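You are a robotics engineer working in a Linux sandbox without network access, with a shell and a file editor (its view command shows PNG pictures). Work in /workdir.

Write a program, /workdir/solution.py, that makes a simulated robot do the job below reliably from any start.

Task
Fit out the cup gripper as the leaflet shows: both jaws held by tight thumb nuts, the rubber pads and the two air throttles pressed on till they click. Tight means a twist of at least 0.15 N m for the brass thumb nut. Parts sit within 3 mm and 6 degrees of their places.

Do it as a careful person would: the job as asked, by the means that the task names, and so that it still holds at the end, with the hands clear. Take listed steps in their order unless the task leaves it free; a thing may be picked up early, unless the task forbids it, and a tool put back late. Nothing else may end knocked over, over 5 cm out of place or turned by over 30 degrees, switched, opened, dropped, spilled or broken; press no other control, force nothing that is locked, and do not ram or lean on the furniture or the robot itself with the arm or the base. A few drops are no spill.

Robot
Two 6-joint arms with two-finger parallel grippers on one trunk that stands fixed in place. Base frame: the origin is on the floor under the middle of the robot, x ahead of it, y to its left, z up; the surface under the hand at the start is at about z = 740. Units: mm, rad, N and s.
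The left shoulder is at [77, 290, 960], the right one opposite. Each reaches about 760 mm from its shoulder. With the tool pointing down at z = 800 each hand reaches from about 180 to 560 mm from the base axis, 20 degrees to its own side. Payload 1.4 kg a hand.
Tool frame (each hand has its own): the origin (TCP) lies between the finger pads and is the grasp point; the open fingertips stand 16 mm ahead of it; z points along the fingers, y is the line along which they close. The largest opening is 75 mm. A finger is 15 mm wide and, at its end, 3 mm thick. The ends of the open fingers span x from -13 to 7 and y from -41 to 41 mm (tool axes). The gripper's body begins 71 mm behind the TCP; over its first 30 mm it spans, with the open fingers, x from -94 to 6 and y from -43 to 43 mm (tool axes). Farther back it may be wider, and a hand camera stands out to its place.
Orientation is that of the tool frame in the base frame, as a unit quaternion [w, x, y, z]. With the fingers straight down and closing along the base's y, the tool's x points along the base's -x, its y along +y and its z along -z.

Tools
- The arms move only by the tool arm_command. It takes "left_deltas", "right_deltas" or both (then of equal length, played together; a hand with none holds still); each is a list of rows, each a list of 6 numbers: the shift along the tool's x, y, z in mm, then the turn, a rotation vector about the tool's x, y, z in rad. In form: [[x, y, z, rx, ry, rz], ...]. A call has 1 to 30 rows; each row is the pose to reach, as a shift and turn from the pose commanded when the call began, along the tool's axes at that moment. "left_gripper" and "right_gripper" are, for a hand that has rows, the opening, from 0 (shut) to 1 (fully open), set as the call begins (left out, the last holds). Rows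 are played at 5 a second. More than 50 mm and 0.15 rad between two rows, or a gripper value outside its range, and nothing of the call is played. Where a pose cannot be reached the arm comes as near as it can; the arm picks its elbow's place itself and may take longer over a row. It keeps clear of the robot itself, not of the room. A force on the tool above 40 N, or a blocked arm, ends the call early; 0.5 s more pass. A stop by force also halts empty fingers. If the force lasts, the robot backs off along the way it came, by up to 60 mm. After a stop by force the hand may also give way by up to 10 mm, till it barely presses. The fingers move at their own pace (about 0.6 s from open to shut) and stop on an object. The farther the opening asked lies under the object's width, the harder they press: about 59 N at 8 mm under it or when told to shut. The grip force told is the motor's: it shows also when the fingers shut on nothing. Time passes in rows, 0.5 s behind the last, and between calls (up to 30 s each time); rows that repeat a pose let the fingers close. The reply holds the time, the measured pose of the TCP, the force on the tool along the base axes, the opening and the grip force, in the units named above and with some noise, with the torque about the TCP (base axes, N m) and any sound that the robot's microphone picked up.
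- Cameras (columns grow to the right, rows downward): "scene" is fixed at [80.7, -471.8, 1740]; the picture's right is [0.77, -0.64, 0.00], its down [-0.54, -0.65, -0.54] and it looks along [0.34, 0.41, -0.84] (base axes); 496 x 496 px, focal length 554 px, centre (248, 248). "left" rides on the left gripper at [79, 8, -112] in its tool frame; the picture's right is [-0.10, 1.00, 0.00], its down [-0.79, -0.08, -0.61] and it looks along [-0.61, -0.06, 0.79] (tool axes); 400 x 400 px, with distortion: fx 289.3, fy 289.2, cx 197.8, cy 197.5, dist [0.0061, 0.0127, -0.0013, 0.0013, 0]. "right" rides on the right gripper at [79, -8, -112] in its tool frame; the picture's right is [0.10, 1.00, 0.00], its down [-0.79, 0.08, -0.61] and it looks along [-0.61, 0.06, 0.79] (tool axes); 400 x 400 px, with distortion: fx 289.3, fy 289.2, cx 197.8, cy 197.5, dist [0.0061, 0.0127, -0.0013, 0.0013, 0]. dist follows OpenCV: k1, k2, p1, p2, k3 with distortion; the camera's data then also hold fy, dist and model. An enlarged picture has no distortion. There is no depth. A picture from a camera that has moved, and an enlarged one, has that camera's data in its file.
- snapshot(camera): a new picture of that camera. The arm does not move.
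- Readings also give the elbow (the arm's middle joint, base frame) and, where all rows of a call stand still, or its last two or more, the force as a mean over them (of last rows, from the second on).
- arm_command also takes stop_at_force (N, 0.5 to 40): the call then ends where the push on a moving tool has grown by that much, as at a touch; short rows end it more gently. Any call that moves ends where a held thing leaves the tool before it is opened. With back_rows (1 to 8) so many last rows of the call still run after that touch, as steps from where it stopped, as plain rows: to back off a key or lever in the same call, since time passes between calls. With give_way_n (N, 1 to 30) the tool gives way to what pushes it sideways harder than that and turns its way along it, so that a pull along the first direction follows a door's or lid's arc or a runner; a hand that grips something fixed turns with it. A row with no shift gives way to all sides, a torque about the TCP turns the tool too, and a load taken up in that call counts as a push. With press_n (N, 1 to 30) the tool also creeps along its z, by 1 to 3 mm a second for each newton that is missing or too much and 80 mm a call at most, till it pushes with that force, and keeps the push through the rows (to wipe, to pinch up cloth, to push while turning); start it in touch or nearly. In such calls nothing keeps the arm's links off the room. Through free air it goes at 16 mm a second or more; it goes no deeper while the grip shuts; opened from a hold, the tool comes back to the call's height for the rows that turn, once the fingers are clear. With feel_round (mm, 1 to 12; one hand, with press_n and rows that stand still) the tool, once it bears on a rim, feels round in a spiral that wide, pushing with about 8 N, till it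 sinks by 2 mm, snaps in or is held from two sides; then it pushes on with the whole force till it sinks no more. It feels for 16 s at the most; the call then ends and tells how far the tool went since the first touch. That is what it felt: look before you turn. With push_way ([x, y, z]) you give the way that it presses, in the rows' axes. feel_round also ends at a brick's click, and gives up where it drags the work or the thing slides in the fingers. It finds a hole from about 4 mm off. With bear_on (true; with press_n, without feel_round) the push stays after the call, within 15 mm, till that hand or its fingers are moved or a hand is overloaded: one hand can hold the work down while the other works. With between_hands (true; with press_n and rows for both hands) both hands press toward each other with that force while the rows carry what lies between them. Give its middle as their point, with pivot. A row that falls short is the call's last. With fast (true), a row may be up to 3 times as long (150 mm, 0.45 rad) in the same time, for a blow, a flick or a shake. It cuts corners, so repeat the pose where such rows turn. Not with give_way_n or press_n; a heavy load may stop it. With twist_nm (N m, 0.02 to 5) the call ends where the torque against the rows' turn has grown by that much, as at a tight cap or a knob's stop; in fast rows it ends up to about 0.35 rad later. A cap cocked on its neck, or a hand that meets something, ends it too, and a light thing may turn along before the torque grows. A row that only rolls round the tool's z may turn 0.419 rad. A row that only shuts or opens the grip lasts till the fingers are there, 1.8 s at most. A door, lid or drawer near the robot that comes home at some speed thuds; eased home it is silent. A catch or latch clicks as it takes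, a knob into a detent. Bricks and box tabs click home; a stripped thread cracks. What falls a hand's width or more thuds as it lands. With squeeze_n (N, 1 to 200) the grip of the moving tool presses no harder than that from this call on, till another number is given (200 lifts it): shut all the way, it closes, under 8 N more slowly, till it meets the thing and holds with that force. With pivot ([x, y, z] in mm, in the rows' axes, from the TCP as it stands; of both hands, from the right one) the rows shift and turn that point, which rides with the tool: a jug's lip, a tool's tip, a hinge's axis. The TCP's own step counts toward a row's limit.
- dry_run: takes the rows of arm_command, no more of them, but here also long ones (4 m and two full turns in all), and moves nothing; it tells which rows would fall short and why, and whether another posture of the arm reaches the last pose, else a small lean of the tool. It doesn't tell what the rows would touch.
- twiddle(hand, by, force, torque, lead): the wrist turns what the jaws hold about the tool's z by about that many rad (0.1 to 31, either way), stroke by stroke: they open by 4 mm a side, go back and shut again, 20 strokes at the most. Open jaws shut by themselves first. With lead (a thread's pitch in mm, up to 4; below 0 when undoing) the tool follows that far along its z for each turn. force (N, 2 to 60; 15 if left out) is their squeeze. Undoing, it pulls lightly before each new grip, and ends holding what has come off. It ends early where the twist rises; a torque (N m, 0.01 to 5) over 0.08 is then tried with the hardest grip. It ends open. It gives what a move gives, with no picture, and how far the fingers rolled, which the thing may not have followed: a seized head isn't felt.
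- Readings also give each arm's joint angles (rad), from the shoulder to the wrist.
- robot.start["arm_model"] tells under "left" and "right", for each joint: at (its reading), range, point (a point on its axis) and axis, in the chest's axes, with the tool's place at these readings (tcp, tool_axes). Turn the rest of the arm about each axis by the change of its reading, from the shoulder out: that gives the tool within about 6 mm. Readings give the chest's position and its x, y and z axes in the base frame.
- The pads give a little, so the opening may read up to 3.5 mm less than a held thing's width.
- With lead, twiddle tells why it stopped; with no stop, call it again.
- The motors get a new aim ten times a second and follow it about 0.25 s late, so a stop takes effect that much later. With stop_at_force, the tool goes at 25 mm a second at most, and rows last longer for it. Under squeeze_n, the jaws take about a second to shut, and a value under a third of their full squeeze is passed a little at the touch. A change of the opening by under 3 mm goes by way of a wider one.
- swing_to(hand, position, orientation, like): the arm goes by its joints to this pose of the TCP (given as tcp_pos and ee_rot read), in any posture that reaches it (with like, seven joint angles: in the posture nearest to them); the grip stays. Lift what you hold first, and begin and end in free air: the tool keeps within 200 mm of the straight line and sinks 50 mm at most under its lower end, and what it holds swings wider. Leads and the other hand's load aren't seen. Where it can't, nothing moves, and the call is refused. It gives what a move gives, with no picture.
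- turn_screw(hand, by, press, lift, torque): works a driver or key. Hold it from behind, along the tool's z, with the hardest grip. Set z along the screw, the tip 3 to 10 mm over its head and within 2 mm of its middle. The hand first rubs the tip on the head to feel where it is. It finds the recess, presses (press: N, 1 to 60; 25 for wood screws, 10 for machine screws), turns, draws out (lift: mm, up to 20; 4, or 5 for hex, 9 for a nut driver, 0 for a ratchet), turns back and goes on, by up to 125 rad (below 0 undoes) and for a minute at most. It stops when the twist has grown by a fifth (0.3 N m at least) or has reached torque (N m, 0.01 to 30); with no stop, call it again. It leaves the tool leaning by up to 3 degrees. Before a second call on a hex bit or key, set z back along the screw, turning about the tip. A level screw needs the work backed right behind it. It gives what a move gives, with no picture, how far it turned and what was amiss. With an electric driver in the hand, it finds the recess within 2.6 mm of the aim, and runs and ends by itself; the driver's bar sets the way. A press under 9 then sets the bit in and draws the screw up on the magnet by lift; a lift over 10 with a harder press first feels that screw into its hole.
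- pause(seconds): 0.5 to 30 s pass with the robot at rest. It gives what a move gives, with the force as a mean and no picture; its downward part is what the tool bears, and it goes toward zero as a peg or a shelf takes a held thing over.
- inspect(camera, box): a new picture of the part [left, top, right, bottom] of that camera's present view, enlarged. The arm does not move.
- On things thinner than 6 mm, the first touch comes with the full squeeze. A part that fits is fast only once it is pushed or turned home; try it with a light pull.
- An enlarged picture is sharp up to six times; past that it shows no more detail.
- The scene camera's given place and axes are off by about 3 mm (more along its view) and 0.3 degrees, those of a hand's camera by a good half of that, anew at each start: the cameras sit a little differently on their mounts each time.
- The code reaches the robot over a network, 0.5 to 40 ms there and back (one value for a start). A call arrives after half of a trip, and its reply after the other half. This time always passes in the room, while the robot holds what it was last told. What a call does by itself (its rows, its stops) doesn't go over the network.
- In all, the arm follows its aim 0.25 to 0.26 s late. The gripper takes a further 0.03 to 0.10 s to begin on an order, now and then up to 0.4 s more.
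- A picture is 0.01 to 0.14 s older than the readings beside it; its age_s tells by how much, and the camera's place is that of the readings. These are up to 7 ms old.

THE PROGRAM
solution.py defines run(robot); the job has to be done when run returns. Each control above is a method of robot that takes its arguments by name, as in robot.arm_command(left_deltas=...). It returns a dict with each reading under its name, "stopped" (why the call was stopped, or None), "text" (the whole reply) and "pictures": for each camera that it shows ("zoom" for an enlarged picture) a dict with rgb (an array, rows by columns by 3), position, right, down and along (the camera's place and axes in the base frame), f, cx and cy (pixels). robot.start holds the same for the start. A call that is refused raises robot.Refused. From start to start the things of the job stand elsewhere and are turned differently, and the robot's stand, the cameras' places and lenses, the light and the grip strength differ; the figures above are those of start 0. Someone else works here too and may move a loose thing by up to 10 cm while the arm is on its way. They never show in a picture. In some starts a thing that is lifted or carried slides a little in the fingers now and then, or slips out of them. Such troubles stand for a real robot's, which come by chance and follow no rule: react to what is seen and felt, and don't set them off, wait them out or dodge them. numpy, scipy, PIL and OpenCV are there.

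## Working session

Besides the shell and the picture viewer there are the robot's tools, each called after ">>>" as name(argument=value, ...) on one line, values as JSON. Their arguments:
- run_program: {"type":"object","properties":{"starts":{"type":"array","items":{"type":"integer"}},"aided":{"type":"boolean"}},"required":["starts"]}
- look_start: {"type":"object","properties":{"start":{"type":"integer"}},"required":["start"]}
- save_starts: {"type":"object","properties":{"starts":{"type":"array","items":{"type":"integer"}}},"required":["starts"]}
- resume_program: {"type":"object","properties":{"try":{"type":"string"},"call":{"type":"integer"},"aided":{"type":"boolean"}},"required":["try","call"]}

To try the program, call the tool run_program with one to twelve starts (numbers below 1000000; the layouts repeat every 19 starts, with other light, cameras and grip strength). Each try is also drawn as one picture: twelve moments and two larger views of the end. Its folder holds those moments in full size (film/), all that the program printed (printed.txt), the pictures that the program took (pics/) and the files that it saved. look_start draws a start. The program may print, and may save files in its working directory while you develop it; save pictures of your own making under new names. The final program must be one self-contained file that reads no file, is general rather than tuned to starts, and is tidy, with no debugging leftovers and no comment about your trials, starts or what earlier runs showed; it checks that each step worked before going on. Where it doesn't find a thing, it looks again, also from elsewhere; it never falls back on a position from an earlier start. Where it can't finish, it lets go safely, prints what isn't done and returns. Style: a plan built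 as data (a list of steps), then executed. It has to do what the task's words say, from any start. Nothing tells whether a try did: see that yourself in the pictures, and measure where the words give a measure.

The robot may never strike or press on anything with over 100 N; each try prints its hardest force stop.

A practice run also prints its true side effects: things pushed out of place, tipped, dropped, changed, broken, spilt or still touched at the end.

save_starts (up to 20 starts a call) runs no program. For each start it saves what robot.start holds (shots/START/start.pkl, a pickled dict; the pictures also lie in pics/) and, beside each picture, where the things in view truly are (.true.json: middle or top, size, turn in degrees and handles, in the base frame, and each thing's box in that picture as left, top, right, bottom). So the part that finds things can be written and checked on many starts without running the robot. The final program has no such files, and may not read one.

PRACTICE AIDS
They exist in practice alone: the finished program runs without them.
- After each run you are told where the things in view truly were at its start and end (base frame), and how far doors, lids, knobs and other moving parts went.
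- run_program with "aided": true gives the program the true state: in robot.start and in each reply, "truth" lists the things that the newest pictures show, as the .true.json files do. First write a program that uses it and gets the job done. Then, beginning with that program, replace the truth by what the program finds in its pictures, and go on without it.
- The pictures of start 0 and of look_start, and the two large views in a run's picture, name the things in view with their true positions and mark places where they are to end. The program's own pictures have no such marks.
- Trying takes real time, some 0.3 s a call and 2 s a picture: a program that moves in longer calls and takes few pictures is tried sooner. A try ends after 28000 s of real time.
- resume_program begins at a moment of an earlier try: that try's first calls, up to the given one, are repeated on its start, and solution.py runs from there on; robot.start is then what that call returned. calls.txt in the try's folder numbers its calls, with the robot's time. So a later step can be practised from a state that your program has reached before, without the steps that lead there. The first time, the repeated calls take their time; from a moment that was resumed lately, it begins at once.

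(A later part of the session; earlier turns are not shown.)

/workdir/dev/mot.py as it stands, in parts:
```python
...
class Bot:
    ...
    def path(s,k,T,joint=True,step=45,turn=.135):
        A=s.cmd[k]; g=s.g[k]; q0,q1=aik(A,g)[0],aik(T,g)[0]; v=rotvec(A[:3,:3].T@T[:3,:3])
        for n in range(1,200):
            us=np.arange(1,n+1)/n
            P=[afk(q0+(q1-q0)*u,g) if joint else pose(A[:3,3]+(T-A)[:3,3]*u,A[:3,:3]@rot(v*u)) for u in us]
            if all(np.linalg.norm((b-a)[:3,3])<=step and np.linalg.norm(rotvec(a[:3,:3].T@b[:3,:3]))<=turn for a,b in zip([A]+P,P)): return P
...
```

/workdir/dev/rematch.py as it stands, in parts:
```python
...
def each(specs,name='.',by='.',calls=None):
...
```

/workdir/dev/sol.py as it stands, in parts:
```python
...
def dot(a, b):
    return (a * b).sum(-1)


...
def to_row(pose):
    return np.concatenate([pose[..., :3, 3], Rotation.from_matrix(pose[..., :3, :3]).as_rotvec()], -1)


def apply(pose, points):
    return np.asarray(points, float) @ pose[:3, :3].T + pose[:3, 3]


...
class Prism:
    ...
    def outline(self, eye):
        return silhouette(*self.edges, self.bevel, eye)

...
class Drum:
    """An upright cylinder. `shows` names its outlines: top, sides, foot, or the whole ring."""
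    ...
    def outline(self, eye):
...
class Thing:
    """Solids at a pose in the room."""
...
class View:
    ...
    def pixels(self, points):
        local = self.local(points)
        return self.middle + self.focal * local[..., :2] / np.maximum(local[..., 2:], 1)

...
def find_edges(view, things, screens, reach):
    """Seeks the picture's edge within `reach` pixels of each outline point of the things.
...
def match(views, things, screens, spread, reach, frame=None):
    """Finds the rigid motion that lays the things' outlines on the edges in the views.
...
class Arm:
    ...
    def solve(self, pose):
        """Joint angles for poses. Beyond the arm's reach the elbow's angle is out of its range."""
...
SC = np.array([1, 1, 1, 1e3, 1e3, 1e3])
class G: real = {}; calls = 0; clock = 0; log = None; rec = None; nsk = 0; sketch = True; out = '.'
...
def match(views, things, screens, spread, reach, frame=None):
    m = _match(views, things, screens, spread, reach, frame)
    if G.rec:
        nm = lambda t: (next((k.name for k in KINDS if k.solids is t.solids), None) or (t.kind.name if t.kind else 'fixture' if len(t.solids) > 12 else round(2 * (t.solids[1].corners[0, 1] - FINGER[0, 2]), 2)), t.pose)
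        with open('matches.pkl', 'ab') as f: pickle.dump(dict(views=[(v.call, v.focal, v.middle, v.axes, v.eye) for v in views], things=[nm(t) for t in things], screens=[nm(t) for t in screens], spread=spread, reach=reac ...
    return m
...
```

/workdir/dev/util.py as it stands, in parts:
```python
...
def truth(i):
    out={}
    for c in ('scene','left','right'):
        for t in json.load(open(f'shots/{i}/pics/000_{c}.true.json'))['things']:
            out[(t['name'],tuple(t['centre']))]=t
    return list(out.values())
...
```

```bash
cd /workdir && cat src/g_plan.py dev/hooks.py dev/ed.py dev/sum.sh dev/n.sh dev/sk.py dev/rematch.py dev/fake.py; cat /tmp/t6.py /tmp/t8.py /tmp/t5.py
```

```text
# ---------------------------------------------------------------- the job

# A step fits a part of a kind at a place on the fixture; a pad's place is given on its jaw.
Step = namedtuple('Step', 'name skill kind place jaw', defaults=[None])
PLAN = [
    Step('left jaw', seat_jaw, LEFT_JAW, (STUD_X, SLIDER_Y, SLIDER_TOP)),
    Step('right jaw', seat_jaw, RIGHT_JAW, (STUD_X, -SLIDER_Y, SLIDER_TOP)),
    Step('left thumb nut', screw_on, NUT, (STUD_X, SLIDER_Y, SLIDER_TOP + JAW_HEIGHT), 'left jaw'),
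    Step('right thumb nut', screw_on, NUT, (STUD_X, -SLIDER_Y, SLIDER_TOP + JAW_HEIGHT), 'right jaw'),
    Step('right inner pad', press_on, PAD, (PINS[0][X], -PINS[0][Y], JAW_HEIGHT), 'right jaw'),
    Step('right outer pad', press_on, PAD, (PINS[1][X], -PINS[1][Y], JAW_HEIGHT), 'right jaw'),
    Step('left inner pad', press_on, PAD, (*PINS[0], JAW_HEIGHT), 'left jaw'),
    Step('left outer pad', press_on, PAD, (*PINS[1], JAW_HEIGHT), 'left jaw'),
    Step('blue throttle', press_on, BLUE_THROTTLE, (PORT_X, SLIDER_Y, PORT_SEAT)),
    Step('red throttle', press_on, RED_THROTTLE, (PORT_X, -SLIDER_Y, PORT_SEAT)),
]
ATTEMPTS = 6


def persist(robot, bench, action):
    """Runs an action, freeing the hands and trying again after each setback; True if it got done."""
    for attempt in range(ATTEMPTS):
        try:
            if attempt:
                free_hands(bench)
            action(attempt > 0)
            return True
        except (Setback, robot.Refused) as setback:
            print(f'Setback: {setback}')
            note('SETBACK', setback, [(f.name, f.lineno) for f in traceback.extract_tb(setback.__traceback__)][2:])  #DBG
    return False


def carry_out(bench, step, again):
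    checkpoint(bench, 'begin ' + step.name)  #DBG
    seat = (bench.fitted[step.jaw] if step.kind is PAD else bench.fixture).pose @ shift(*step.place)
    if again:
        look_at_seat(bench, step, seat)
    step.skill(bench, step, seat)


def run(robot):
    bench, left = Bench(robot), list(PLAN)
    if persist(robot, bench, lambda again: bench.survey()):
        while left and persist(robot, bench, lambda again: carry_out(bench, left[0], again)):
            left.pop(0)
    checkpoint(bench, 'end')  #DBG
    persist(robot, bench, lambda again: withdraw(bench))
    print('Not done: ' + ', '.join(step.name for step in left) if left else 'The cup gripper is fitted out.')


# ======== development hooks ========
import pickle, os, time, traceback, io, re
np.set_printoptions(precision=2, suppress=True, linewidth=220)
SC = np.array([1, 1, 1, 1e3, 1e3, 1e3])
class G: real = {}; calls = 0; clock = 0; log = None; rec = None; nsk = 0; sketch = True; out = '.'
def note(*a):
    if G.log is None: G.log = open(G.out + '/notes.txt', 'w')
    print(f'[{G.calls} {G.clock:.0f}s]', *[round(float(x), 3) if isinstance(x, (float, np.floating)) else x for x in a], file=G.log, flush=True)
def sounds(arm): return {k: v for k, v in arm.reply.items() if not re.match('left_|right_|chest|left joints|right joints|pictures|text|truth|clock|stop', k)}
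def sketch(views, things, screens, motion, hits, row):
    if not G.sketch: return
    moved = [Thing(t.solids, motion @ t.pose) for t in things]; ims = []
    for v in views:
        im = cv2.resize((255 * (v.image / 255.) ** 0.7).astype(np.uint8), None, fx=1.5, fy=1.5, interpolation=cv2.INTER_CUBIC)
        s = max(2, 0.3 * v.focal / norm(moved[0].centre - v.eye))
        P, n, d, w = find_edges(v, moved, screens, s); uv = v.pixels(P); r = d - dot(uv, n)
        for p, ri, wi in zip(uv, r, w): cv2.circle(im, tuple(np.round(((p + .5) * 1.5 - .5) * 16).astype(int).tolist()), 18, (0, 255, 0) if abs(ri) < .6 * s and wi > .15 else (255, 0, 255), -1, cv2.LINE_AA, 4)
        im = np.ascontiguousarray(im[::-1, ::-1])
        cv2.putText(im, f'{G.calls} q{sum(hits) / max(len(hits), 20):.2f} n{len(hits)} {(row * SC).round(1).tolist()}', (4, 20), 0, .55, (0, 255, 255), 1); ims.append(im)
    os.makedirs(G.out + '/sk', exist_ok=True); G.nsk += 1
    cv2.imwrite(f'{G.out}/sk/{G.calls:04d}_{G.nsk:04d}.jpg', np.hstack(ims)[:, :, ::-1])
class Tap:
    def __init__(s, robot):
        s.r = robot; s.start = robot.start; s.Refused = robot.Refused; G.rec = open('rec.pkl', 'wb'); pickle.dump(dict(robot.start), G.rec)
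    def __getattr__(s, name):
        def call(**k):
            t = time.time(); r = getattr(s.r, name)(**k); G.real[name] = G.real.get(name, 0) + time.time() - t; G.calls += 1; G.clock = r.get('clock', G.clock)
            pickle.dump((G.calls, name, k, {**r, 'pictures': {c: {a: b for a, b in p.items() if a != 'rgb'} for c, p in r.get('pictures', {}).items()}}), G.rec); G.rec.flush()
            return r
        return call
class Pk(pickle.Pickler):
    def persistent_id(s, o):
        if type(o).__name__ in ('Tap', 'Replay'): return 'robot'
        if isinstance(o, Kind): return 'kind:' + o.name
        if isinstance(o, type) and globals().get(o.__name__) is o and o.__module__ == Thing.__module__: return 'cls:' + o.__name__
def unpk(path, robot):
    class U(pickle.Unpickler):
        def persistent_load(s, i): return robot if i == 'robot' else next(k for k in KINDS if k.name == i[5:]) if i[:5] == 'kind:' else globals()[i[4:]]
    return U(open(path, 'rb')).load()
def obs(arm, part):
    with open(G.out + '/obs.pkl', 'ab') as f: pickle.dump((G.calls, arm.sign, arm.solve(arm.reading), part.kind.name, apply(inv(arm.pose), part.centre), part.middle[2]), f)
_match, _vinit = match, View.__init__
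def _v(s, picture, pose): _vinit(s, picture, pose); s.call = G.calls
View.__init__ = _v
def match(views, things, screens, spread, reach, frame=None):
    m = _match(views, things, screens, spread, reach, frame)
    if G.rec:
        nm = lambda t: (next((k.name for k in KINDS if k.solids is t.solids), None) or (t.kind.name if t.kind else 'fixture' if len(t.solids) > 12 else round(2 * (t.solids[1].corners[0, 1] - FINGER[0, 2]), 2)), t.pose)
        with open('matches.pkl', 'ab') as f: pickle.dump(dict(views=[(v.call, v.focal, v.middle, v.axes, v.eye) for v in views], things=[nm(t) for t in things], screens=[nm(t) for t in screens], spread=spread, reach=reach, frame=frame, m=tuple(m), by=[f.name for f in traceback.extract_stack()[-5:-1]]), f)
    return m
def checkpoint(bench, tag, **k):
    note('CHECKPOINT', tag); os.makedirs(G.out + '/ck', exist_ok=True)
    try: Pk(open(f'{G.out}/ck/{G.calls}.pkl', 'wb')).dump(dict(bench=bench, tag=tag, **k))
    except Exception as e: note('no checkpoint', repr(e))
_run = run
def run(robot):
    t = time.process_time()
    try: (globals().get('experiment') or _run)(Tap(robot))
    except Exception: note(traceback.format_exc()); print(traceback.format_exc()[-100:])
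    note('cpu', time.process_time() - t, {k: round(v) for k, v in G.real.items()})
import sys
def ed(f,*pairs):
    import glob
    p=glob.glob(f'/workdir/src/{f}_*.py')[0] if len(f)==1 else f
    s=open(p).read()
    for a,b in zip(pairs[::2],pairs[1::2]):
        assert s.count(a)==1,(f,s.count(a),a)
        s=s.replace(a,b)
    open(p,'w').write(s)
#!/bin/bash
# sum.sh run [regex]
for d in /workdir/runs/$(printf %03d $1)_*; do echo "== $(basename $d)"; grep CHECKPOINT $d/notes.txt | grep -v near | sed -E 's/\[([0-9]+) ([0-9]+)s\] CHECKPOINT (begin )?(.)[a-z]* ?(.?)[a-z]* ?(.?).*/\4\5\6@\1:\2/' | tr '\n' ' '; echo; grep -E "${2:-SETBACK|Error|trouble|twists|cpu}" $d/notes.txt | cut -c1-230; grep HEARD $d/notes.txt | sed -E 's/\[([0-9]+) .*HEARD /\1:/' | tr '\n' ' '; echo; done
#!/bin/bash
# n.sh run start from to [exclude regex]
awk -v a=$3 -v b=$4 '{c=substr($1,2)+0} c>=a&&c<=b' /workdir/runs/$(printf %03d $1)_start$2/notes.txt | grep -vE "${5:-^$}" | sed -E 's/ +/ /g; s/\[ /[/g; s/([0-9]\.[0-9])[0-9]([] ])/\1\2/3g' | cut -c1-200
#!/usr/bin/env python3
# sk.py ncol size item... ; item = run:start:call[:k] (sketch) or run:start:pCALL (plain picture)
import sys,glob,cv2,numpy as np
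sys.path.insert(0,'/workdir/dev')
from util import mont
from replay import rundir,Replay
ims=[];lab=[]
for it in sys.argv[3:]:
    r,s,cs,*k=it.split(':'); d='/tmp' if r=='t' else rundir(r,s)
    for c in cs.split(','):
        if c[0]=='p':
            FL=Replay(d).files; a,_,b=c[1:].partition('-')
            for n in range(int(a),int(b or a)+1):
                for f in [f for k_,f in FL.items() if k_==n]: ims.append((255*(cv2.imread(f)[::-1,::-1,::-1]/255.)**.75).astype(np.uint8)); lab.append(f'{s}:{n}')
        else:
            F=sorted(glob.glob(f'{d}/sk/{int(c):04d}_*.jpg'))
            for f in ([F[int(k[0])]] if k else F):
                im=cv2.imread(f)[:,:,::-1]
                for j in range(im.shape[1]//600): ims.append(im[:,600*j:600*j+600]); lab.append('')
mont(ims,int(sys.argv[1]),int(sys.argv[2]),'/tmp/a.png',lab); print(len(ims))
# rematch.py run:start[,..] name-regex by-regex [calls] : re-runs recorded matches with the current code
import sys,re,pickle,shutil; sys.path.insert(0,'/workdir/dev')
import sol; from sol import *
import replay
def load(d):
    f=open(d+'/matches.pkl','rb'); M=[]
    while True:
        try: M.append(pickle.load(f))
        except Exception: return M
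def thing(nm,pose):
    if nm=='fixture': return Thing(fixture_solids(),pose)
    if not isinstance(nm,str): return Thing(hand_solids(nm),pose)
    k=next(k for k in KINDS if k.name==nm); return Thing(k.solids,pose,k)
def views(FL,m):
    V=[]
    for call,f,mid,axes,eye in m['views']:
        P=np.eye(4); P[:3,:3]=axes; P[:3,3]=eye; G.calls=call
        V.append(View(dict(rgb=cv2.imread(FL[call])[:,:,::-1],f=f,cx=mid[0]+.5,cy=mid[1]+.5),P))
    return V
def each(specs,name='.',by='.',calls=None):
    for sp in specs.split(','):
        import glob
        r,s=sp.split(':')
        for d in sorted(glob.glob(f'/workdir/runs/{int(r):03d}_start{s}')):
            FL=replay.Replay(d).files
            for m in load(d):
                if re.search(name,str(m['things'][0][0])) and re.search(by,' '.join(m['by'])) and (not calls or m['views'][-1][0] in calls):
                    yield d.split('/')[-1],m,views(FL,m),[thing(*t) for t in m['things']],[thing(*t) for t in m['screens']]
if __name__=='__main__':
    G.out='/tmp'; shutil.rmtree('/tmp/sk',ignore_errors=True)
    calls=[int(c) for c in sys.argv[4].split(',')] if len(sys.argv)>4 else None
    for d,m,V,T,S in each(*sys.argv[1:4],calls):
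        n=match(V,T,S,m['spread'],m['reach'],m['frame']); P=T[0].pose
        print(d,G.calls,m['things'][0][0],m['by'][-1],f"q {m['m'][1]:.2f}->{n.quality:.2f} n{n.count}",(to_row(inv(P)@m['m'][0]@P)*SC).round(1),(to_row(inv(P)@n.motion@P)*SC).round(1))
# smoke test: ideal kinematics, no vision.  fake.py start [experiment.py]
import sys; sys.path.insert(0,'/workdir/dev')
import sol,util
from sol import *
G.log=open('/tmp/notes.txt','w'); G.out='/tmp'; G.sketch=False
class Fake:
    class Refused(Exception): pass
    def __init__(s,i):
        s.start=pickle.load(open(f'/workdir/shots/{i}/start.pkl','rb')); s.r=dict(s.start); s.r['stopped']=None; s.t=0; s.pics=0
    def arm_command(s,**k):
        side='left' if 'left_deltas' in k else 'right'; arm=ARMS[side]; rows=np.array(k[side+'_deltas']); G.calls+=1
        P=np.array([np.eye(4)]+[from_row(r) for r in rows]); st=to_row(inv(P[:-1])@P[1:]); f=3 if k.get('fast') else 1
        assert len(rows)<=30 and norm(st[:,:3],axis=1).max()<50*f and norm(st[:,3:],axis=1).max()<.15*f and 0<=k[side+'_gripper']<=1
        T=arm.aim@P[-1]; s.r=dict(s.r); s.r[side+'_tcp_pos']=T[:3,3]; s.r[side+'_ee_rot']=np.roll(Rotation.from_matrix(T[:3,:3]).as_quat(),1)
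        w=k[side+'_gripper']*75; s.r[side+'_width']=max(w,19.5); s.r[side+'_grasp_force']=min(59,max(0,(20.5-w)*7.4)); s.r['heard']='snap'; s.r[side+'_torque']=[0,0,.35]; G.clock+=.5+.2*len(rows); return s.r
    def swing_to(s,**k): return s.r
    def inspect(s,**k): G.calls+=1; s.pics+=1; return dict(pictures=dict(zoom=s.start['pictures'][k['camera']]))
ARMS={}
_play=Arm.play
def play(s,*a,**k): ARMS[s.side]=s; return _play(s,*a,**k)
Arm.play=play; Arm.pressing=(lambda f:lambda s,p,F:f(s,p,0*F))(Arm.pressing)
def fmatch(views,things,screens,spread,reach,frame=None):
    find_edges(views[0],things,screens,2); return Match(np.eye(4),.9,200,0)
sol.match=fmatch
i=int(sys.argv[1]); R=Fake(i)
FP=pickle.load(open('/workdir/dev/fixposes.pkl','rb'))
names={'left gripper jaw':LEFT_JAW,'right gripper jaw':RIGHT_JAW,'brass thumb nut':NUT,'rubber grip pad':PAD,'blue air throttle':BLUE_THROTTLE,'red air throttle':RED_THROTTLE}
Bench.spot_fixture=lambda s,arm:Thing(fixture_solids(),shift(*FP[i][:2,3],740))
def scan(b,arm):
    if not b.loose and not b.fitted:
        for t in util.truth(i):
            k=names[t['name']]; p=Thing(k.solids,None,k); p.pose=shift(*t['centre'][:2],740)@turn(Z,0 if k.round else np.radians(t['yaw']+90))@shift(*-p.middle[:2]); b.loose.append(p)
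    return []
Bench.scan=scan
Bench.find=lambda b,kind:min([p for p in b.loose if p.kind is kind],key=lambda p:norm(p.centre-b.fixture.centre))
sol.checkpoint=lambda b,tag,**k:print(tag,round(G.clock),end='; ')
if len(sys.argv)>2: exec(open(sys.argv[2]).read(),sol.__dict__); sol.experiment(R)
else: sol._run(R)
print('ok',G.calls,'calls',round(G.clock),'s',R.pics,'pictures')
import sys; sys.path.insert(0,'/workdir/dev')
from rematch import *
G.sketch=False
A=list(each('15:0','nut','gap')); B=[x for x in each('15:0,16:0,14:0','nut','check_grip|pick') if x[1]['reach']>1 and x[1]['views'][0][0]<290]
for r,col,rr in ((0,0,0),):
    E=[]
    for d,m,V,T,S in A:
        t=Thing(NUT_SOLIDS,m['m'][0]@T[0].pose)
        n=match(V,[t],S,(.05,.05,3,.001,.001,.001),2); t.pose=n.motion@t.pose; e=unit(apply(inv(t.pose),V[0].eye)[:2])
        f=match(V,[t],S,(3,3,3,.001,.001,.001),4); o=(inv(t.pose)@f.motion@t.pose)[:3,3]
        E.append([o[:2]@e,o[2],f.quality,n.quality])
    print(r,col,np.mean(E,0),np.std(E,0))
    out=[]
    for d,m,V,T,S in B:
        t=Thing(NUT_SOLIDS,T[0].pose); f=match(V,[t],S,m['spread'],m['reach']); t.pose=f.motion@t.pose
        out.append(f"{d[:3]}:{m['views'][0][0]} {norm(t.centre-V[0].eye):.1f} q{f.quality:.2f}")
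    print('   ',' | '.join(out))
import sys; sys.path.insert(0,'/workdir/dev')
from rematch import *
G.out='/tmp'; shutil.rmtree('/tmp/sk',ignore_errors=True)
d=replay.rundir(18,0); c=unpk(d+'/ck/268.pkl',replay.Replay(d)); bench=c['bench']; seat=bench.fixture.pose@shift(STUD_X,-SLIDER_Y,SLIDER_TOP)
for dd,m,V,T,S in each('18:0','fixture','gap',[205,216,228,240,252,264,268,272,276,280,320,324]):
    G.sketch=False
    f=match(V,T[:1],S+T[1:],m['spread'],m['reach'],m['frame'])
    for v in V:
        P=np.eye(4); P[:3,:3]=v.axes; P[:3,3]=v.eye; v.place(inv(f.motion)@P)
    S[0].pose=inv(f.motion)@S[0].pose
    z0=max(0,5.96-.222*{205:0,216:4,228:9,240:14,252:19,264:24,268:25,272:26}.get(G.calls,30)); o=[]
    for dz in (-2,-1,0,1,2):
        G.sketch=dz==1
        nut=Thing(NUT_SOLIDS,seat@shift(z=13.8+z0+dz)); n=match(V[1:],[nut],S[:1],(.4,.4,3,.003,.003,.003),4); o.append('%.2f q%.2f'%((inv(seat)@n.motion@nut.pose)[2,3]-13.8,n.quality))
    print(G.calls,round(z0,2),o)
import sys; sys.path.insert(0,'/workdir/dev')
import replay
s,R=replay.records(replay.rundir(sys.argv[1],sys.argv[2])); last=None
for n,name,k,r in R:
    for t in r.get('truth',[]):
        if sys.argv[3] in t.get('name','') and t.get('middle',t.get('centre'))[2]>800:
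            v=(t.get('middle',t.get('centre')),t.get('yaw',t.get('turn')))
            if v!=last and n>=int(sys.argv[4]): print(n,*v,end=' | ')
            last=v
print(t)
```

```bash
cd /workdir && cat dev/replay.py dev/util.py; python3 - <<'E'
import sys; sys.path.insert(0,'dev')
import util
for i in (0,1,2,3,4,5):
    print(i,[(t['name'][:9],t.get('size'),t['centre'][2]) for t in util.truth(i)])
E
dev/sum.sh 20
```

```text
import pickle,cv2,glob,sys,os,shutil
sys.path.insert(0,'/workdir/dev')
def rundir(n,s='*'): return sorted(glob.glob(f'/workdir/runs/{int(n):03d}_start{s}'))[0]
def records(d):
    f=open(d+'/rec.pkl','rb'); start=pickle.load(f); R=[]
    while True:
        try: R.append(pickle.load(f))
        except Exception: return start,R
class Replay:
    class Refused(Exception): pass
    def __init__(s,d,at=0): s.d=d; s.start,s.R=records(d); s.i=at; s.files=dict(zip([r[0] for r in s.R if r[1]=='inspect'][::-1],sorted(glob.glob(d+'/pics/*_zoom.png'),key=lambda f:int(os.path.basename(f).split('_')[0]))[::-1]))
    def seek(s,call): s.i=[r[0] for r in s.R].index(call+1); return s
    def __getattr__(s,name):
        def call(**k):
            import sol
            while name!='inspect' and s.R[s.i][1]=='inspect': s.i+=1
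            n,nm,kk,r=s.R[s.i]
            assert nm==name,(n,nm,name)
            s.i+=1; sol.G.calls=n
            return {**r,'pictures':{c:{**p,'rgb':cv2.imread(s.files[n])[:,:,::-1]} for c,p in r['pictures'].items()}}
        return call
import json,cv2,numpy as np,pickle,glob,os
np.set_printoptions(precision=2,suppress=True,linewidth=170)
def load(p):
    p=p.replace('.png','').replace('.json','')
    d=json.load(open(p+'.json'))
    for k in ('position','right','down','along','dist'):
        if k in d: d[k]=np.array(d[k],float)
    d['rgb']=cv2.imread(p+'.png')[:,:,::-1].copy()
    return d
def ray(p,u,v):
    return p['right']*(u-p['cx'])/p['f']+p['down']*(v-p['cy'])/p.get('fy',p['f'])+p['along']
def onz(p,u,v,z):
    r=ray(p,u,v); return p['position']+r*(z-p['position'][2])/r[2]
def truth(i):
    out={}
    for c in ('scene','left','right'):
        for t in json.load(open(f'shots/{i}/pics/000_{c}.true.json'))['things']:
            out[(t['name'],tuple(t['centre']))]=t
    return list(out.values())
def mont(ims,n=4,sz=400,out='/tmp/a.png',labels=None):
    L=[]
    for i,im in enumerate(ims):
        h,w=im.shape[:2]; s=sz/max(h,w)
        if im.ndim==2: im=np.dstack([im]*3)
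        im=cv2.resize(np.ascontiguousarray(im[:,:,::-1]).astype(np.uint8),(round(w*s),round(h*s)),interpolation=cv2.INTER_AREA if s<1 else cv2.INTER_CUBIC)
        c=np.zeros((sz,sz,3),np.uint8); c[:im.shape[0],:im.shape[1]]=im
        cv2.putText(c,str(i if labels is None else labels[i]),(2,12),0,0.45,(0,255,0),1); L.append(c)
    while len(L)%n: L.append(np.zeros((sz,sz,3),np.uint8))
    cv2.imwrite(out,np.vstack([np.hstack(L[i:i+n]) for i in range(0,len(L),n)]))
def getlog(n,s="*"): return pickle.load(open(sorted(glob.glob(f"/workdir/runs/{n:03d}_start{s}/log.pkl"))[0],"rb"))
def unpack(p): return {**p,'rgb':cv2.imdecode(p['rgb'],cv2.IMREAD_COLOR)}
def survey(i): return getlog(7 if i<12 else 8,i)
0 [('left grip', [35.0, 142.0, 30.0], 755.0), ('right gri', [35.0, 142.0, 30.0], 755.0), ('brass thu', [21.0, 22.0, 14.0], 747.0), ('brass thu', [21.0, 22.0, 14.0], 747.0), ('rubber gr', [20.0, 20.0, 25.0], 752.0), ('rubber gr', [20.0, 20.0, 25.0], 752.0), ('rubber gr', [20.0, 20.0, 25.0], 752.0), ('rubber gr', [20.0, 20.0, 25.0], 752.0), ('blue air ', [18.0, 18.0, 35.0], 757.0), ('red air t', [18.0, 18.0, 35.0], 757.0)]
1 [('left grip', [35.0, 142.0, 30.0], 755.0), ('right gri', [35.0, 142.0, 30.0], 755.0), ('brass thu', [21.0, 22.0, 14.0], 747.0), ('brass thu', [21.0, 22.0, 14.0], 747.0), ('rubber gr', [20.0, 20.0, 25.0], 752.0), ('rubber gr', [20.0, 20.0, 25.0], 752.0), ('rubber gr', [20.0, 20.0, 25.0], 752.0), ('rubber gr', [20.0, 20.0, 25.0], 752.0), ('blue air ', [18.0, 18.0, 35.0], 757.0), ('red air t', [18.0, 18.0, 35.0], 757.0)]
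2 [('left grip', [35.0, 142.0, 30.0], 755.0), ('right gri', [35.0, 142.0, 30.0], 755.0), ('brass thu', [21.0, 22.0, 14.0], 747.0), ('brass thu', [21.0, 22.0, 14.0], 747.0), ('rubber gr', [20.0, 20.0, 25.0], 752.0), ('rubber gr', [20.0, 20.0, 25.0], 752.0), ('rubber gr', [20.0, 20.0, 25.0], 752.0), ('rubber gr', [20.0, 20.0, 25.0], 752.0), ('blue air ', [18.0, 18.0, 35.0], 757.0), ('red air t', [18.0, 18.0, 35.0], 757.0)]
3 [('left grip', [35.0, 142.0, 30.0], 755.0), ('right gri', [35.0, 142.0, 30.0], 755.0), ('brass thu', [21.0, 22.0, 14.0], 747.0), ('brass thu', [21.0, 22.0, 14.0], 747.0), ('rubber gr', [20.0, 20.0, 25.0], 752.0), ('rubber gr', [20.0, 20.0, 25.0], 752.0), ('rubber gr', [20.0, 20.0, 25.0], 752.0), ('rubber gr', [20.0, 20.0, 25.0], 752.0), ('blue air ', [18.0, 18.0, 35.0], 757.0), ('red air t', [18.0, 18.0, 35.0], 757.0)]
4 [('left grip', [35.0, 142.0, 30.0], 755.0), ('right gri', [35.0, 142.0, 30.0], 755.0), ('brass thu', [21.0, 22.0, 14.0], 747.0), ('brass thu', [21.0, 22.0, 14.0], 747.0), ('rubber gr', [20.0, 20.0, 25.0], 752.0), ('rubber gr', [20.0, 20.0, 25.0], 752.0), ('rubber gr', [20.0, 20.0, 25.0], 752.0), ('rubber gr', [20.0, 20.0, 25.0], 752.0), ('blue air ', [18.0, 18.0, 35.0], 757.0), ('red air t', [18.0, 18.0, 35.0], 757.0)]
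5 [('left grip', [35.0, 142.0, 30.0], 755.0), ('right gri', [35.0, 142.0, 30.0], 755.0), ('brass thu', [21.0, 22.0, 14.0], 747.0), ('brass thu', [21.0, 22.0, 14.0], 747.0), ('rubber gr', [20.0, 20.0, 25.0], 752.0), ('rubber gr', [20.0, 20.0, 25.0], 752.0), ('rubber gr', [20.0, 20.0, 25.0], 752.0), ('rubber gr', [20.0, 20.0, 25.0], 752.0), ('blue air ', [18.0, 18.0, 35.0], 757.0), ('red air t', [18.0, 18.0, 35.0], 757.0)]
== 020_start1
lj@61:48 rj@87:82 rj@103:102 ltn@132:136 rtn@221:296 rtn@253:357 rip@357:528 rip@422:618 rip@461:668 rip@511:734 rip@571:819 rip@624:896 e@655:937 
[99 99s] trouble stopped in row 8 (left hand): the held thing left the tool; the commanded pose is now the measured one None [ 1.3 -0.5  0.6] [ 0.48  0.3   0.    1.86  0.56  1.15 -0.62]
[99 99s] SETBACK stopped in row 8 (left hand): the held thing left the tool; the commanded pose is now the measured one [('carry_out', 1401), ('seat_jaw', 1201), ('bring', 1161), ('travel', 712), ('move', 698), ('play', 693)]
[217 294s] twists [0.   0.2  0.28 0.34 0.36]
[249 352s] SETBACK the thumb nut does not sit in the fingers as it was taken [('carry_out', 1401), ('screw_on', 1308), ('start_nut', 1247), ('bring', 1159), ('fetch', 1071), ('pick', 1033), ('check_grip', 1044)]
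[344 515s] twists [0.   0.08 0.08 0.11]
[353 526s] twists [0.   0.41 0.29 0.32 0.65]
[412 601s] SETBACK the rubber pad does not go on [('carry_out', 1401), ('press_on', 1218), ('bring', 1168)]
[457 663s] SETBACK the rubber pad does not sit right [('carry_out', 1401), ('press_on', 1224), ('leave', 1188)]
[507 729s] SETBACK the rubber pad does not sit right [('carry_out', 1401), ('press_on', 1224), ('leave', 1188)]
[561 802s] SETBACK the rubber pad does not go on [('carry_out', 1401), ('press_on', 1218), ('bring', 1168)]
[620 890s] SETBACK the rubber pad does not sit right [('carry_out', 1401), ('press_on', 1224), ('leave', 1188)]
[655 937s] SETBACK the rubber pad does not sit right [('carry_out', 1401), ('press_on', 1224), ('leave', 1188)]
[660 946s] cpu 101.115 {'arm_command': 1943, 'swing_to': 3, 'inspect': 281}
450:snap 473:pop 500:snap 523:pop 613:snap 636:pop 648:snap 
== 020_start2
lj@60:49 rj@111:124 rj@134:159 rj@206:305 rj@278:452 rj@349:598 rj@422:748 e@442:779 
[124 143s] SETBACK the cup gripper does not show as it should [('carry_out', 1401), ('seat_jaw', 1201), ('bring', 1162), ('line_up', 1117), ('sight', 1097), ('take_bearings', 1088)]
[202 302s] SETBACK the right jaw could not be picked up [('carry_out', 1401), ('seat_jaw', 1201), ('bring', 1159), ('fetch', 1078)]
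[274 449s] SETBACK the right jaw could not be picked up [('carry_out', 1401), ('seat_jaw', 1201), ('bring', 1159), ('fetch', 1078)]
[345 595s] SETBACK the right jaw could not be picked up [('carry_out', 1401), ('seat_jaw', 1201), ('bring', 1159), ('fetch', 1078)]
[418 745s] SETBACK the right jaw could not be picked up [('carry_out', 1401), ('seat_jaw', 1201), ('bring', 1159), ('fetch', 1078)]
[442 779s] SETBACK the cup gripper does not show as it should [('carry_out', 1401), ('seat_jaw', 1201), ('bring', 1162), ('line_up', 1117), ('sight', 1097), ('take_bearings', 1088)]
[453 800s] cpu 55.737 {'arm_command': 1201, 'swing_to': 2, 'inspect': 216}

== 020_start3
lj@55:50 rj@96:112 ltn@147:191 rtn@268:412 rip@400:629 rip@471:736 rip@520:804 rip@552:845 rip@597:907 rip@635:961 e@666:1000 
[264 410s] twists [0.   0.18 0.2  0.37 0.28 0.38 0.42]
[377 604s] twists [0.   0.07 0.06 0.06]
[385 614s] twists [ 0.   -0.01  0.09  0.05]
[396 627s] twists [0.   0.27 0.14 0.21 0.26 0.33 0.43]
[461 719s] SETBACK the rubber pad does not go on [('carry_out', 1401), ('press_on', 1218), ('bring', 1168)]
[516 799s] SETBACK the rubber pad does not sit right [('carry_out', 1401), ('press_on', 1224), ('leave', 1188)]
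[548 840s] SETBACK the rubber pad does not sit right [('carry_out', 1401), ('press_on', 1224), ('leave', 1188)]
[587 890s] SETBACK the rubber pad does not go on [('carry_out', 1401), ('press_on', 1218), ('bring', 1168)]
[631 956s] SETBACK the rubber pad does not sit right [('carry_out', 1401), ('press_on', 1224), ('leave', 1188)]
[666 1000s] SETBACK the rubber pad does not sit right [('carry_out', 1401), ('press_on', 1224), ('leave', 1188)]
[671 1009s] cpu 101.992 {'arm_command': 2066, 'swing_to': 2, 'inspect': 267}
509:snap 532:pop 541:snap 564:pop 624:snap 647:pop 659:snap 
== 020_start4
lj@76:52 rj@100:84 ltn@143:142 rtn@240:299 rip@334:460 rip@372:506 rip@397:540 rip@422:574 rip@447:608 rip@472:642 e@493:671 
[225 284s] twists [0.   0.06 0.08 0.07]
[236 297s] twists [0.   0.16 0.29 0.24 0.24 0.41 0.49]
[320 445s] twists [0.   0.06 0.   0.06]
[330 458s] twists [0.   0.13 0.17 0.28 0.31 0.36]
[368 501s] SETBACK the rubber pad does not sit right [('carry_out', 1401), ('press_on', 1224), ('leave', 1188)]
[393 535s] SETBACK the rubber pad does not sit right [('carry_out', 1401), ('press_on', 1224), ('leave', 1188)]
[418 569s] SETBACK the rubber pad does not sit right [('carry_out', 1401), ('press_on', 1224), ('leave', 1188)]
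[443 603s] SETBACK the rubber pad does not sit right [('carry_out', 1401), ('press_on', 1224), ('leave', 1188)]
[468 637s] SETBACK the rubber pad does not sit right [('carry_out', 1401), ('press_on', 1224), ('leave', 1188)]
[493 671s] SETBACK the rubber pad does not sit right [('carry_out', 1401), ('press_on', 1224), ('leave', 1188)]
[498 679s] cpu 62.387 {'arm_command': 1388, 'swing_to': 2, 'inspect': 192}
363:snap 
```

```bash
cd /workdir && dev/n.sh 20 4 334 397; python3 dev/sk.py 4 400 20:4:341,344,349,352,356,361,368,372
```

```text
[334 460s] bearings 0.82 380 [0.2 2.1 0.12] [-0.6 3.4 4.0]
[334 460s] GAP 0.308 jaw [0.26 -0.34 -14.0 -0.6 0.7 1.2]
[334 460s] CHECKPOINT begin right inner pad
[337 463s] found rubber pad [573.85 359.04 746.8] 0.078
[338 463s] leg rubber pad [2.12 227.81] left tilt 0.4 from [573.7 359.1 733.7] 0.078 to [525.3 93.1 819.4] -0.307 True
[340 466s] pick 0 miss [-3.06 -2.01 -32.8] part [573.3 357.4 736.9 0. 0.0 0.0]
[342 469s] pick 1 miss [0.45 -2.47 4.6] part [573.1 356.1 738.9 0. 0.0 0.0]
[344 472s] pick 2 miss [0.96 -0.28 2.2] part [573.0 356.4 738.6 0. 0. 0.0]
[346 475s] pick 3 miss [0.43 0.2 3.17] part [572.8 357.1 738.7 0. 0. 0.0]
[348 478s] gripped 18.4 51.1
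[350 480s] held 0.271 0.74 [0.8 -0.27 0.4 0.2 8.8 0.1]
[353 483s] bearings 0.85 889 [-1.06 -0.0 0.6 ] [-2.6 0.1 -4.8]
[353 483s] held 0.708 0.708 [0.02 0.01 0.0 0.0 -0.1 -0. ]
[353 483s] sight [0.44 1.5 26.98 2.1 6.3 4.9] F [-4.8 1.3 -0.6]
[356 487s] bearings 0.84 807 [0.23 -0.4 0.5] [-2.3 1.5 -1.0]
[356 487s] held 0.688 0.688 [-0.01 0.01 -0.0 0.0 -0.0 0. ]
[356 487s] sight [-1.69 1.08 16.4 2.5 5.0 -2.5] F [0.3 0.2 -1.1]
[359 490s] bearings 0.84 827 [-0. 0.13 -0.0] [0.0 -0.4 0.3]
[359 490s] held 0.688 0.708 [0. 0.06 -0.02 9.2 3.2 0.4 ]
[359 490s] sight [-0.95 0.96 18.9 9.6 6.2 -0.9] F [0.6 0.4 0.7]
[360 495s] lower 3.0 3.5 [1.62 -0.52 -1.9 0.5 -8.4 -3.3] F [0.2 0.6 1.3]
[362 495s] bearings 0.8 648 [-0.76 -0.06 -0.8] [0.8 2.9 -0.5]
[362 495s] held 0.656 0.698 [-0.02 0. 0. -0.02 0.1 0. ]
[362 495s] sight [2.32 -0.23 -1.0 0.6 -11.3 -2.7] F [0.2 0.6 1.3]
[363 497s] HEARD snap
[363 497s] lower 0 6.5 [2.75 -0.32 -2.9 2.6 -8.9 -4.3] F [4. -1.6 6.4]
[364 499s] lower 0 0.0 [3.71 0.51 -1.0 2.9 -12.8 -2.2] F [0.3 -0.1 -0.2]
[368 501s] bearings 0.79 750 [0.72 0.2 0.7] [-0.4 -1.6 0.0]
[368 501s] seated [2.27 -0.09 -2.3 0.5 -10.1 -0.0]
[368 501s] SETBACK the rubber pad does not sit right [('carry_out', 1401), ('press_on', 1224), ('leave', 1188)]
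[372 506s] CHECKPOINT begin right inner pad
[375 509s] bearings 0.86 1084 [-1.18 -1.1 0.1] [-3.6 2.6 -6.9]
[375 509s] on seat [1.72 -0.56 -1.1 6.5 5.7 111.8]
[378 513s] bearings 0.83 806 [-0.39 0.5 0.4] [-3.6 -0.3 -0.0]
[381 520s] lower 3.0 3.5 [1.53 0.52 -2.0 -0.2 -3.2 -1.0] F [-1.2 0.4 0.8]
[383 520s] bearings 0.85 631 [-0.58 0.0 -0.2] [-2.5 4.6 -4.6]
[383 520s] held 0.161 0.688 [0.31 -0.89 -0.3 1.2 16.3 -0.3 ]
[383 520s] sight [2.4 -0.17 -2.11 5.0 9.7 3.3] F [-1.2 0.4 0.8]
[384 522s] lower 0 6.5 [2.1 0.19 -3.24 5.7 -7.5 -1.6] F [-3.4 0.6 4.1]
[385 524s] lower 0 9.5 [1.69 0.55 -3.9 3.1 -12.1 -4.1] F [-0.1 0.2 8.8]
[386 526s] lower 0 12.5 [0.66 0.1 -4.84 3.1 -1.7 -5.7] F [-1.1 -0.1 10.4]
[387 527s] lower 0 15.5 [0.21 0.3 -5.63 4.2 0.5 -3.5] F [1.4 -1.1 14.4]
[388 529s] lower 0 16.0 [0.14 0.06 -5.7 4.7 -1.3 -3.4] F [1.6 -1.8 15. ]
[389 532s] lower 0 0.0 [3.19 -0.26 -0.8 3.7 -14.4 -4.4] F [4.7 -1.8 1.3]
[393 535s] bearings 0.83 697 [0.48 -0.3 1.7] [-1.5 -2.2 -0.2]
[393 535s] seated [2.16 -0.18 -2.3 2.3 -10.2 -0.1]
[393 535s] SETBACK the rubber pad does not sit right [('carry_out', 1401), ('press_on', 1224), ('leave', 1188)]
[397 540s] CHECKPOINT begin right inner pad
9
```

View /tmp/a.png

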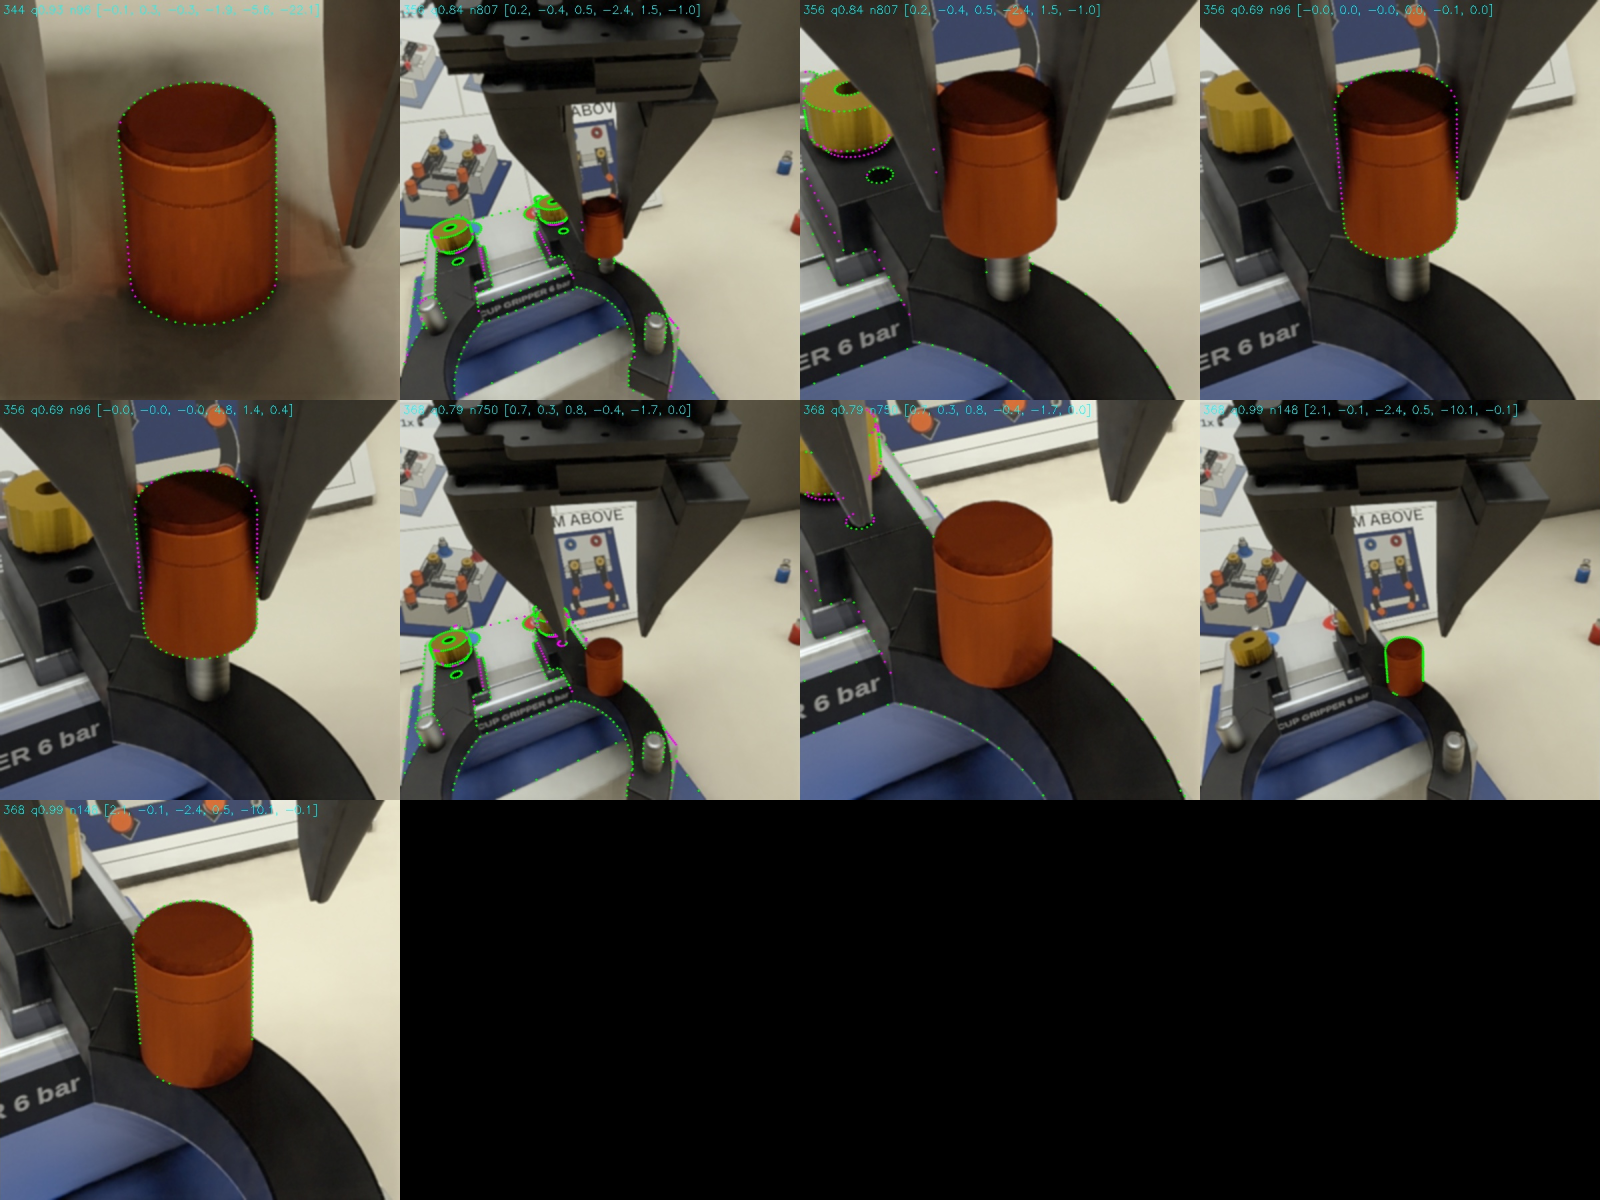

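```bash
cd /workdir && cat > /tmp/p1.py <<'E'
import sys; sys.path.insert(0,'/workdir/dev')
from rematch import *
G.sketch=False
A=[x for x in each('20:1,20:3,20:4','pad','measure')]
seen=set(); B=[]
for x in each('20:1,20:3,20:4','pad','look_at_seat'):
    k=(x[0],x[1]['views'][0][0])
    if k not in seen and x[1]['m'][1]>.6: seen.add(k); B.append(x)
print(len(A),len(B))
def sol_(p): 
    r,h,b,z0=p
    return [Drum(0,0,r,z0,14,'orange','sides foot',48,.45),Drum(0,0,r,10,h,'orange','top sides',48,b)]
for name,D in (('near',A),('far',B),('all',A+B)):
    p=np.array([9.8,25.5,2.5,0.3])
    for it in range(4):
        J=[];R=[]
        for d,m,V,T,S in D:
            v=V[1]; pose=T[0].pose; S=S[:1]
            eye=apply(inv(pose),v.eye)
            def pts(p):
                o=[s.outline(eye) for s in sol_(p)]
                return np.vstack([a[0] for a in o])
            P,n,dd,w=find_edges(v,[Thing(sol_(p),pose)],S,8 if it<2 else 4)
            base=pts(p); idx=[np.argmin(norm(apply(pose,base)-q,axis=1)) for q in P]
            sc=v.focal/norm(P.mean(0)-v.eye)
            r0=(dd-dot(v.pixels(P),n))/sc
            Jk=np.array([(dot(v.pixels(apply(pose,pts(p+.01*e)[idx])),n)-dot(v.pixels(P),n))/sc/.01 for e in np.eye(4)]).T
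            ok=w>.3
            J.append(Jk[ok]);R.append(r0[ok])
        J=np.vstack(J);R=np.concatenate(R)
        p=p+np.linalg.solve(J.T@J+np.diag([0,0,1,0]),J.T@R)
    print(name,p,R.std())
for d,m,V,T,S in A+B:
    t=Thing(sol_(p),T[0].pose); f=match(V,[t],S[:1],(3,3,3,.02,.02,.01),4); print(d,m['views'][0][0],m['by'][-2:],round(f.quality,2),to_row(inv(t.pose)@f.motion@t.pose)*SC, apply(inv(t.pose),V[0].eye).round())
E
python3 /tmp/p1.py
```

```text
14 11
near [ 9.84 25.5   2.38 -0.06] 0.11345018672273867
far [ 9.82 25.66  2.12 -0.02] 0.21061248184872947
all [ 9.83 25.7   2.53 -0.04] 0.17083522778025678
020_start1 456 ['measure', 'best_match'] 0.99 [ 0.35 -0.06 -0.51  6.8   5.15 -0.08] [-125.    6.  110.]
020_start1 506 ['measure', 'best_match'] 0.99 [ 0.4  -0.06 -0.5   6.79  2.34 -0.04] [-126.   10.  108.]
020_start1 619 ['measure', 'best_match'] 0.99 [ 0.49 -0.03 -0.54  9.53  9.01 -0.12] [-124.   10.  111.]
020_start1 654 ['measure', 'best_match'] 0.99 [ 0.24 -0.02 -0.36  4.96  2.14 -0.07] [-126.   12.  110.]
020_start3 515 ['measure', 'best_match'] 0.99 [ 0.37 -0.11 -0.33 -0.61 15.85  0.19] [-135.   -7.   93.]
020_start3 547 ['measure', 'best_match'] 0.96 [ 0.42 -0.16 -0.26 -5.05  9.42  0.25] [-138.  -10.   91.]
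020_start3 630 ['measure', 'best_match'] 0.98 [ 0.12 -0.18 -0.17 -3.99 15.55  0.29] [-135.   -9.   94.]
020_start3 665 ['measure', 'best_match'] 0.98 [ 0.2  -0.21 -0.17 -5.92 21.47  0.52] [-140.  -11.   89.]
020_start4 367 ['measure', 'best_match'] 0.99 [-0.01  0.08 -0.1   0.09 -2.39 -0.12] [-121.   10.  118.]
020_start4 392 ['measure', 'best_match'] 0.99 [-0.09  0.   -0.1   2.77 -3.07 -0.17] [-121.   10.  117.]
020_start4 417 ['measure', 'best_match'] 0.99 [-0.26  0.02  0.04  3.74 -0.45 -0.13] [-121.   10.  119.]
020_start4 442 ['measure', 'best_match'] 0.99 [-0.21  0.03  0.05  3.29 -3.52 -0.14] [-122.   10.  119.]
020_start4 467 ['measure', 'best_match'] 0.99 [-0.19  0.03 -0.04  4.71  2.67 -0.18] [-122.   10.  119.]
020_start4 492 ['measure', 'best_match'] 0.99 [-0.23  0.04  0.04  3.75 -1.17 -0.14] [-121.   10.  118.]
020_start1 463 ['look_at_seat', 'best_match'] 1.0 [ 0.68 -0.33 -0.32  1.33  1.79 -0.04] [-183.  104.  133.]
020_start1 513 ['look_at_seat', 'best_match'] 0.99 [ 0.82 -0.37 -0.37  1.46 -1.48 -0.02] [-182.  105.  133.]
020_start1 626 ['look_at_seat', 'best_match'] 1.0 [ 0.64 -0.26 -0.27  2.55  0.6   0.01] [-181.  105.  133.]
020_start3 522 ['look_at_seat', 'best_match'] 0.93 [-0.38 -0.27  0.05 -4.26 14.54  0.01] [-184. -102.  132.]
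020_start3 554 ['look_at_seat', 'best_match'] 0.94 [-0.34 -0.3   0.06 -5.08 15.66 -0.  ] [-183. -102.  132.]
020_start3 637 ['look_at_seat', 'best_match'] 0.92 [-0.26 -0.24 -0.   -6.55 16.07 -0.01] [-183. -102.  133.]
020_start4 374 ['look_at_seat', 'best_match'] 0.96 [ 0.06  0.27  0.3   1.8  -1.45  0.04] [-188.   94.  132.]
020_start4 399 ['look_at_seat', 'best_match'] 0.97 [ 0.08  0.25  0.29  0.81  0.04 -0.  ] [-187.   94.  133.]
020_start4 424 ['look_at_seat', 'best_match'] 0.95 [ 0.18  0.27  0.25  3.09 -1.45  0.01] [-187.   93.  132.]
020_start4 449 ['look_at_seat', 'best_match'] 0.96 [-0.09  0.32  0.37  1.71  0.36  0.02] [-188.   93.  132.]
020_start4 474 ['look_at_seat', 'best_match'] 0.96 [-0.02  0.34  0.39  0.21 -2.09  0.03] [-188.   92.  132.]
```

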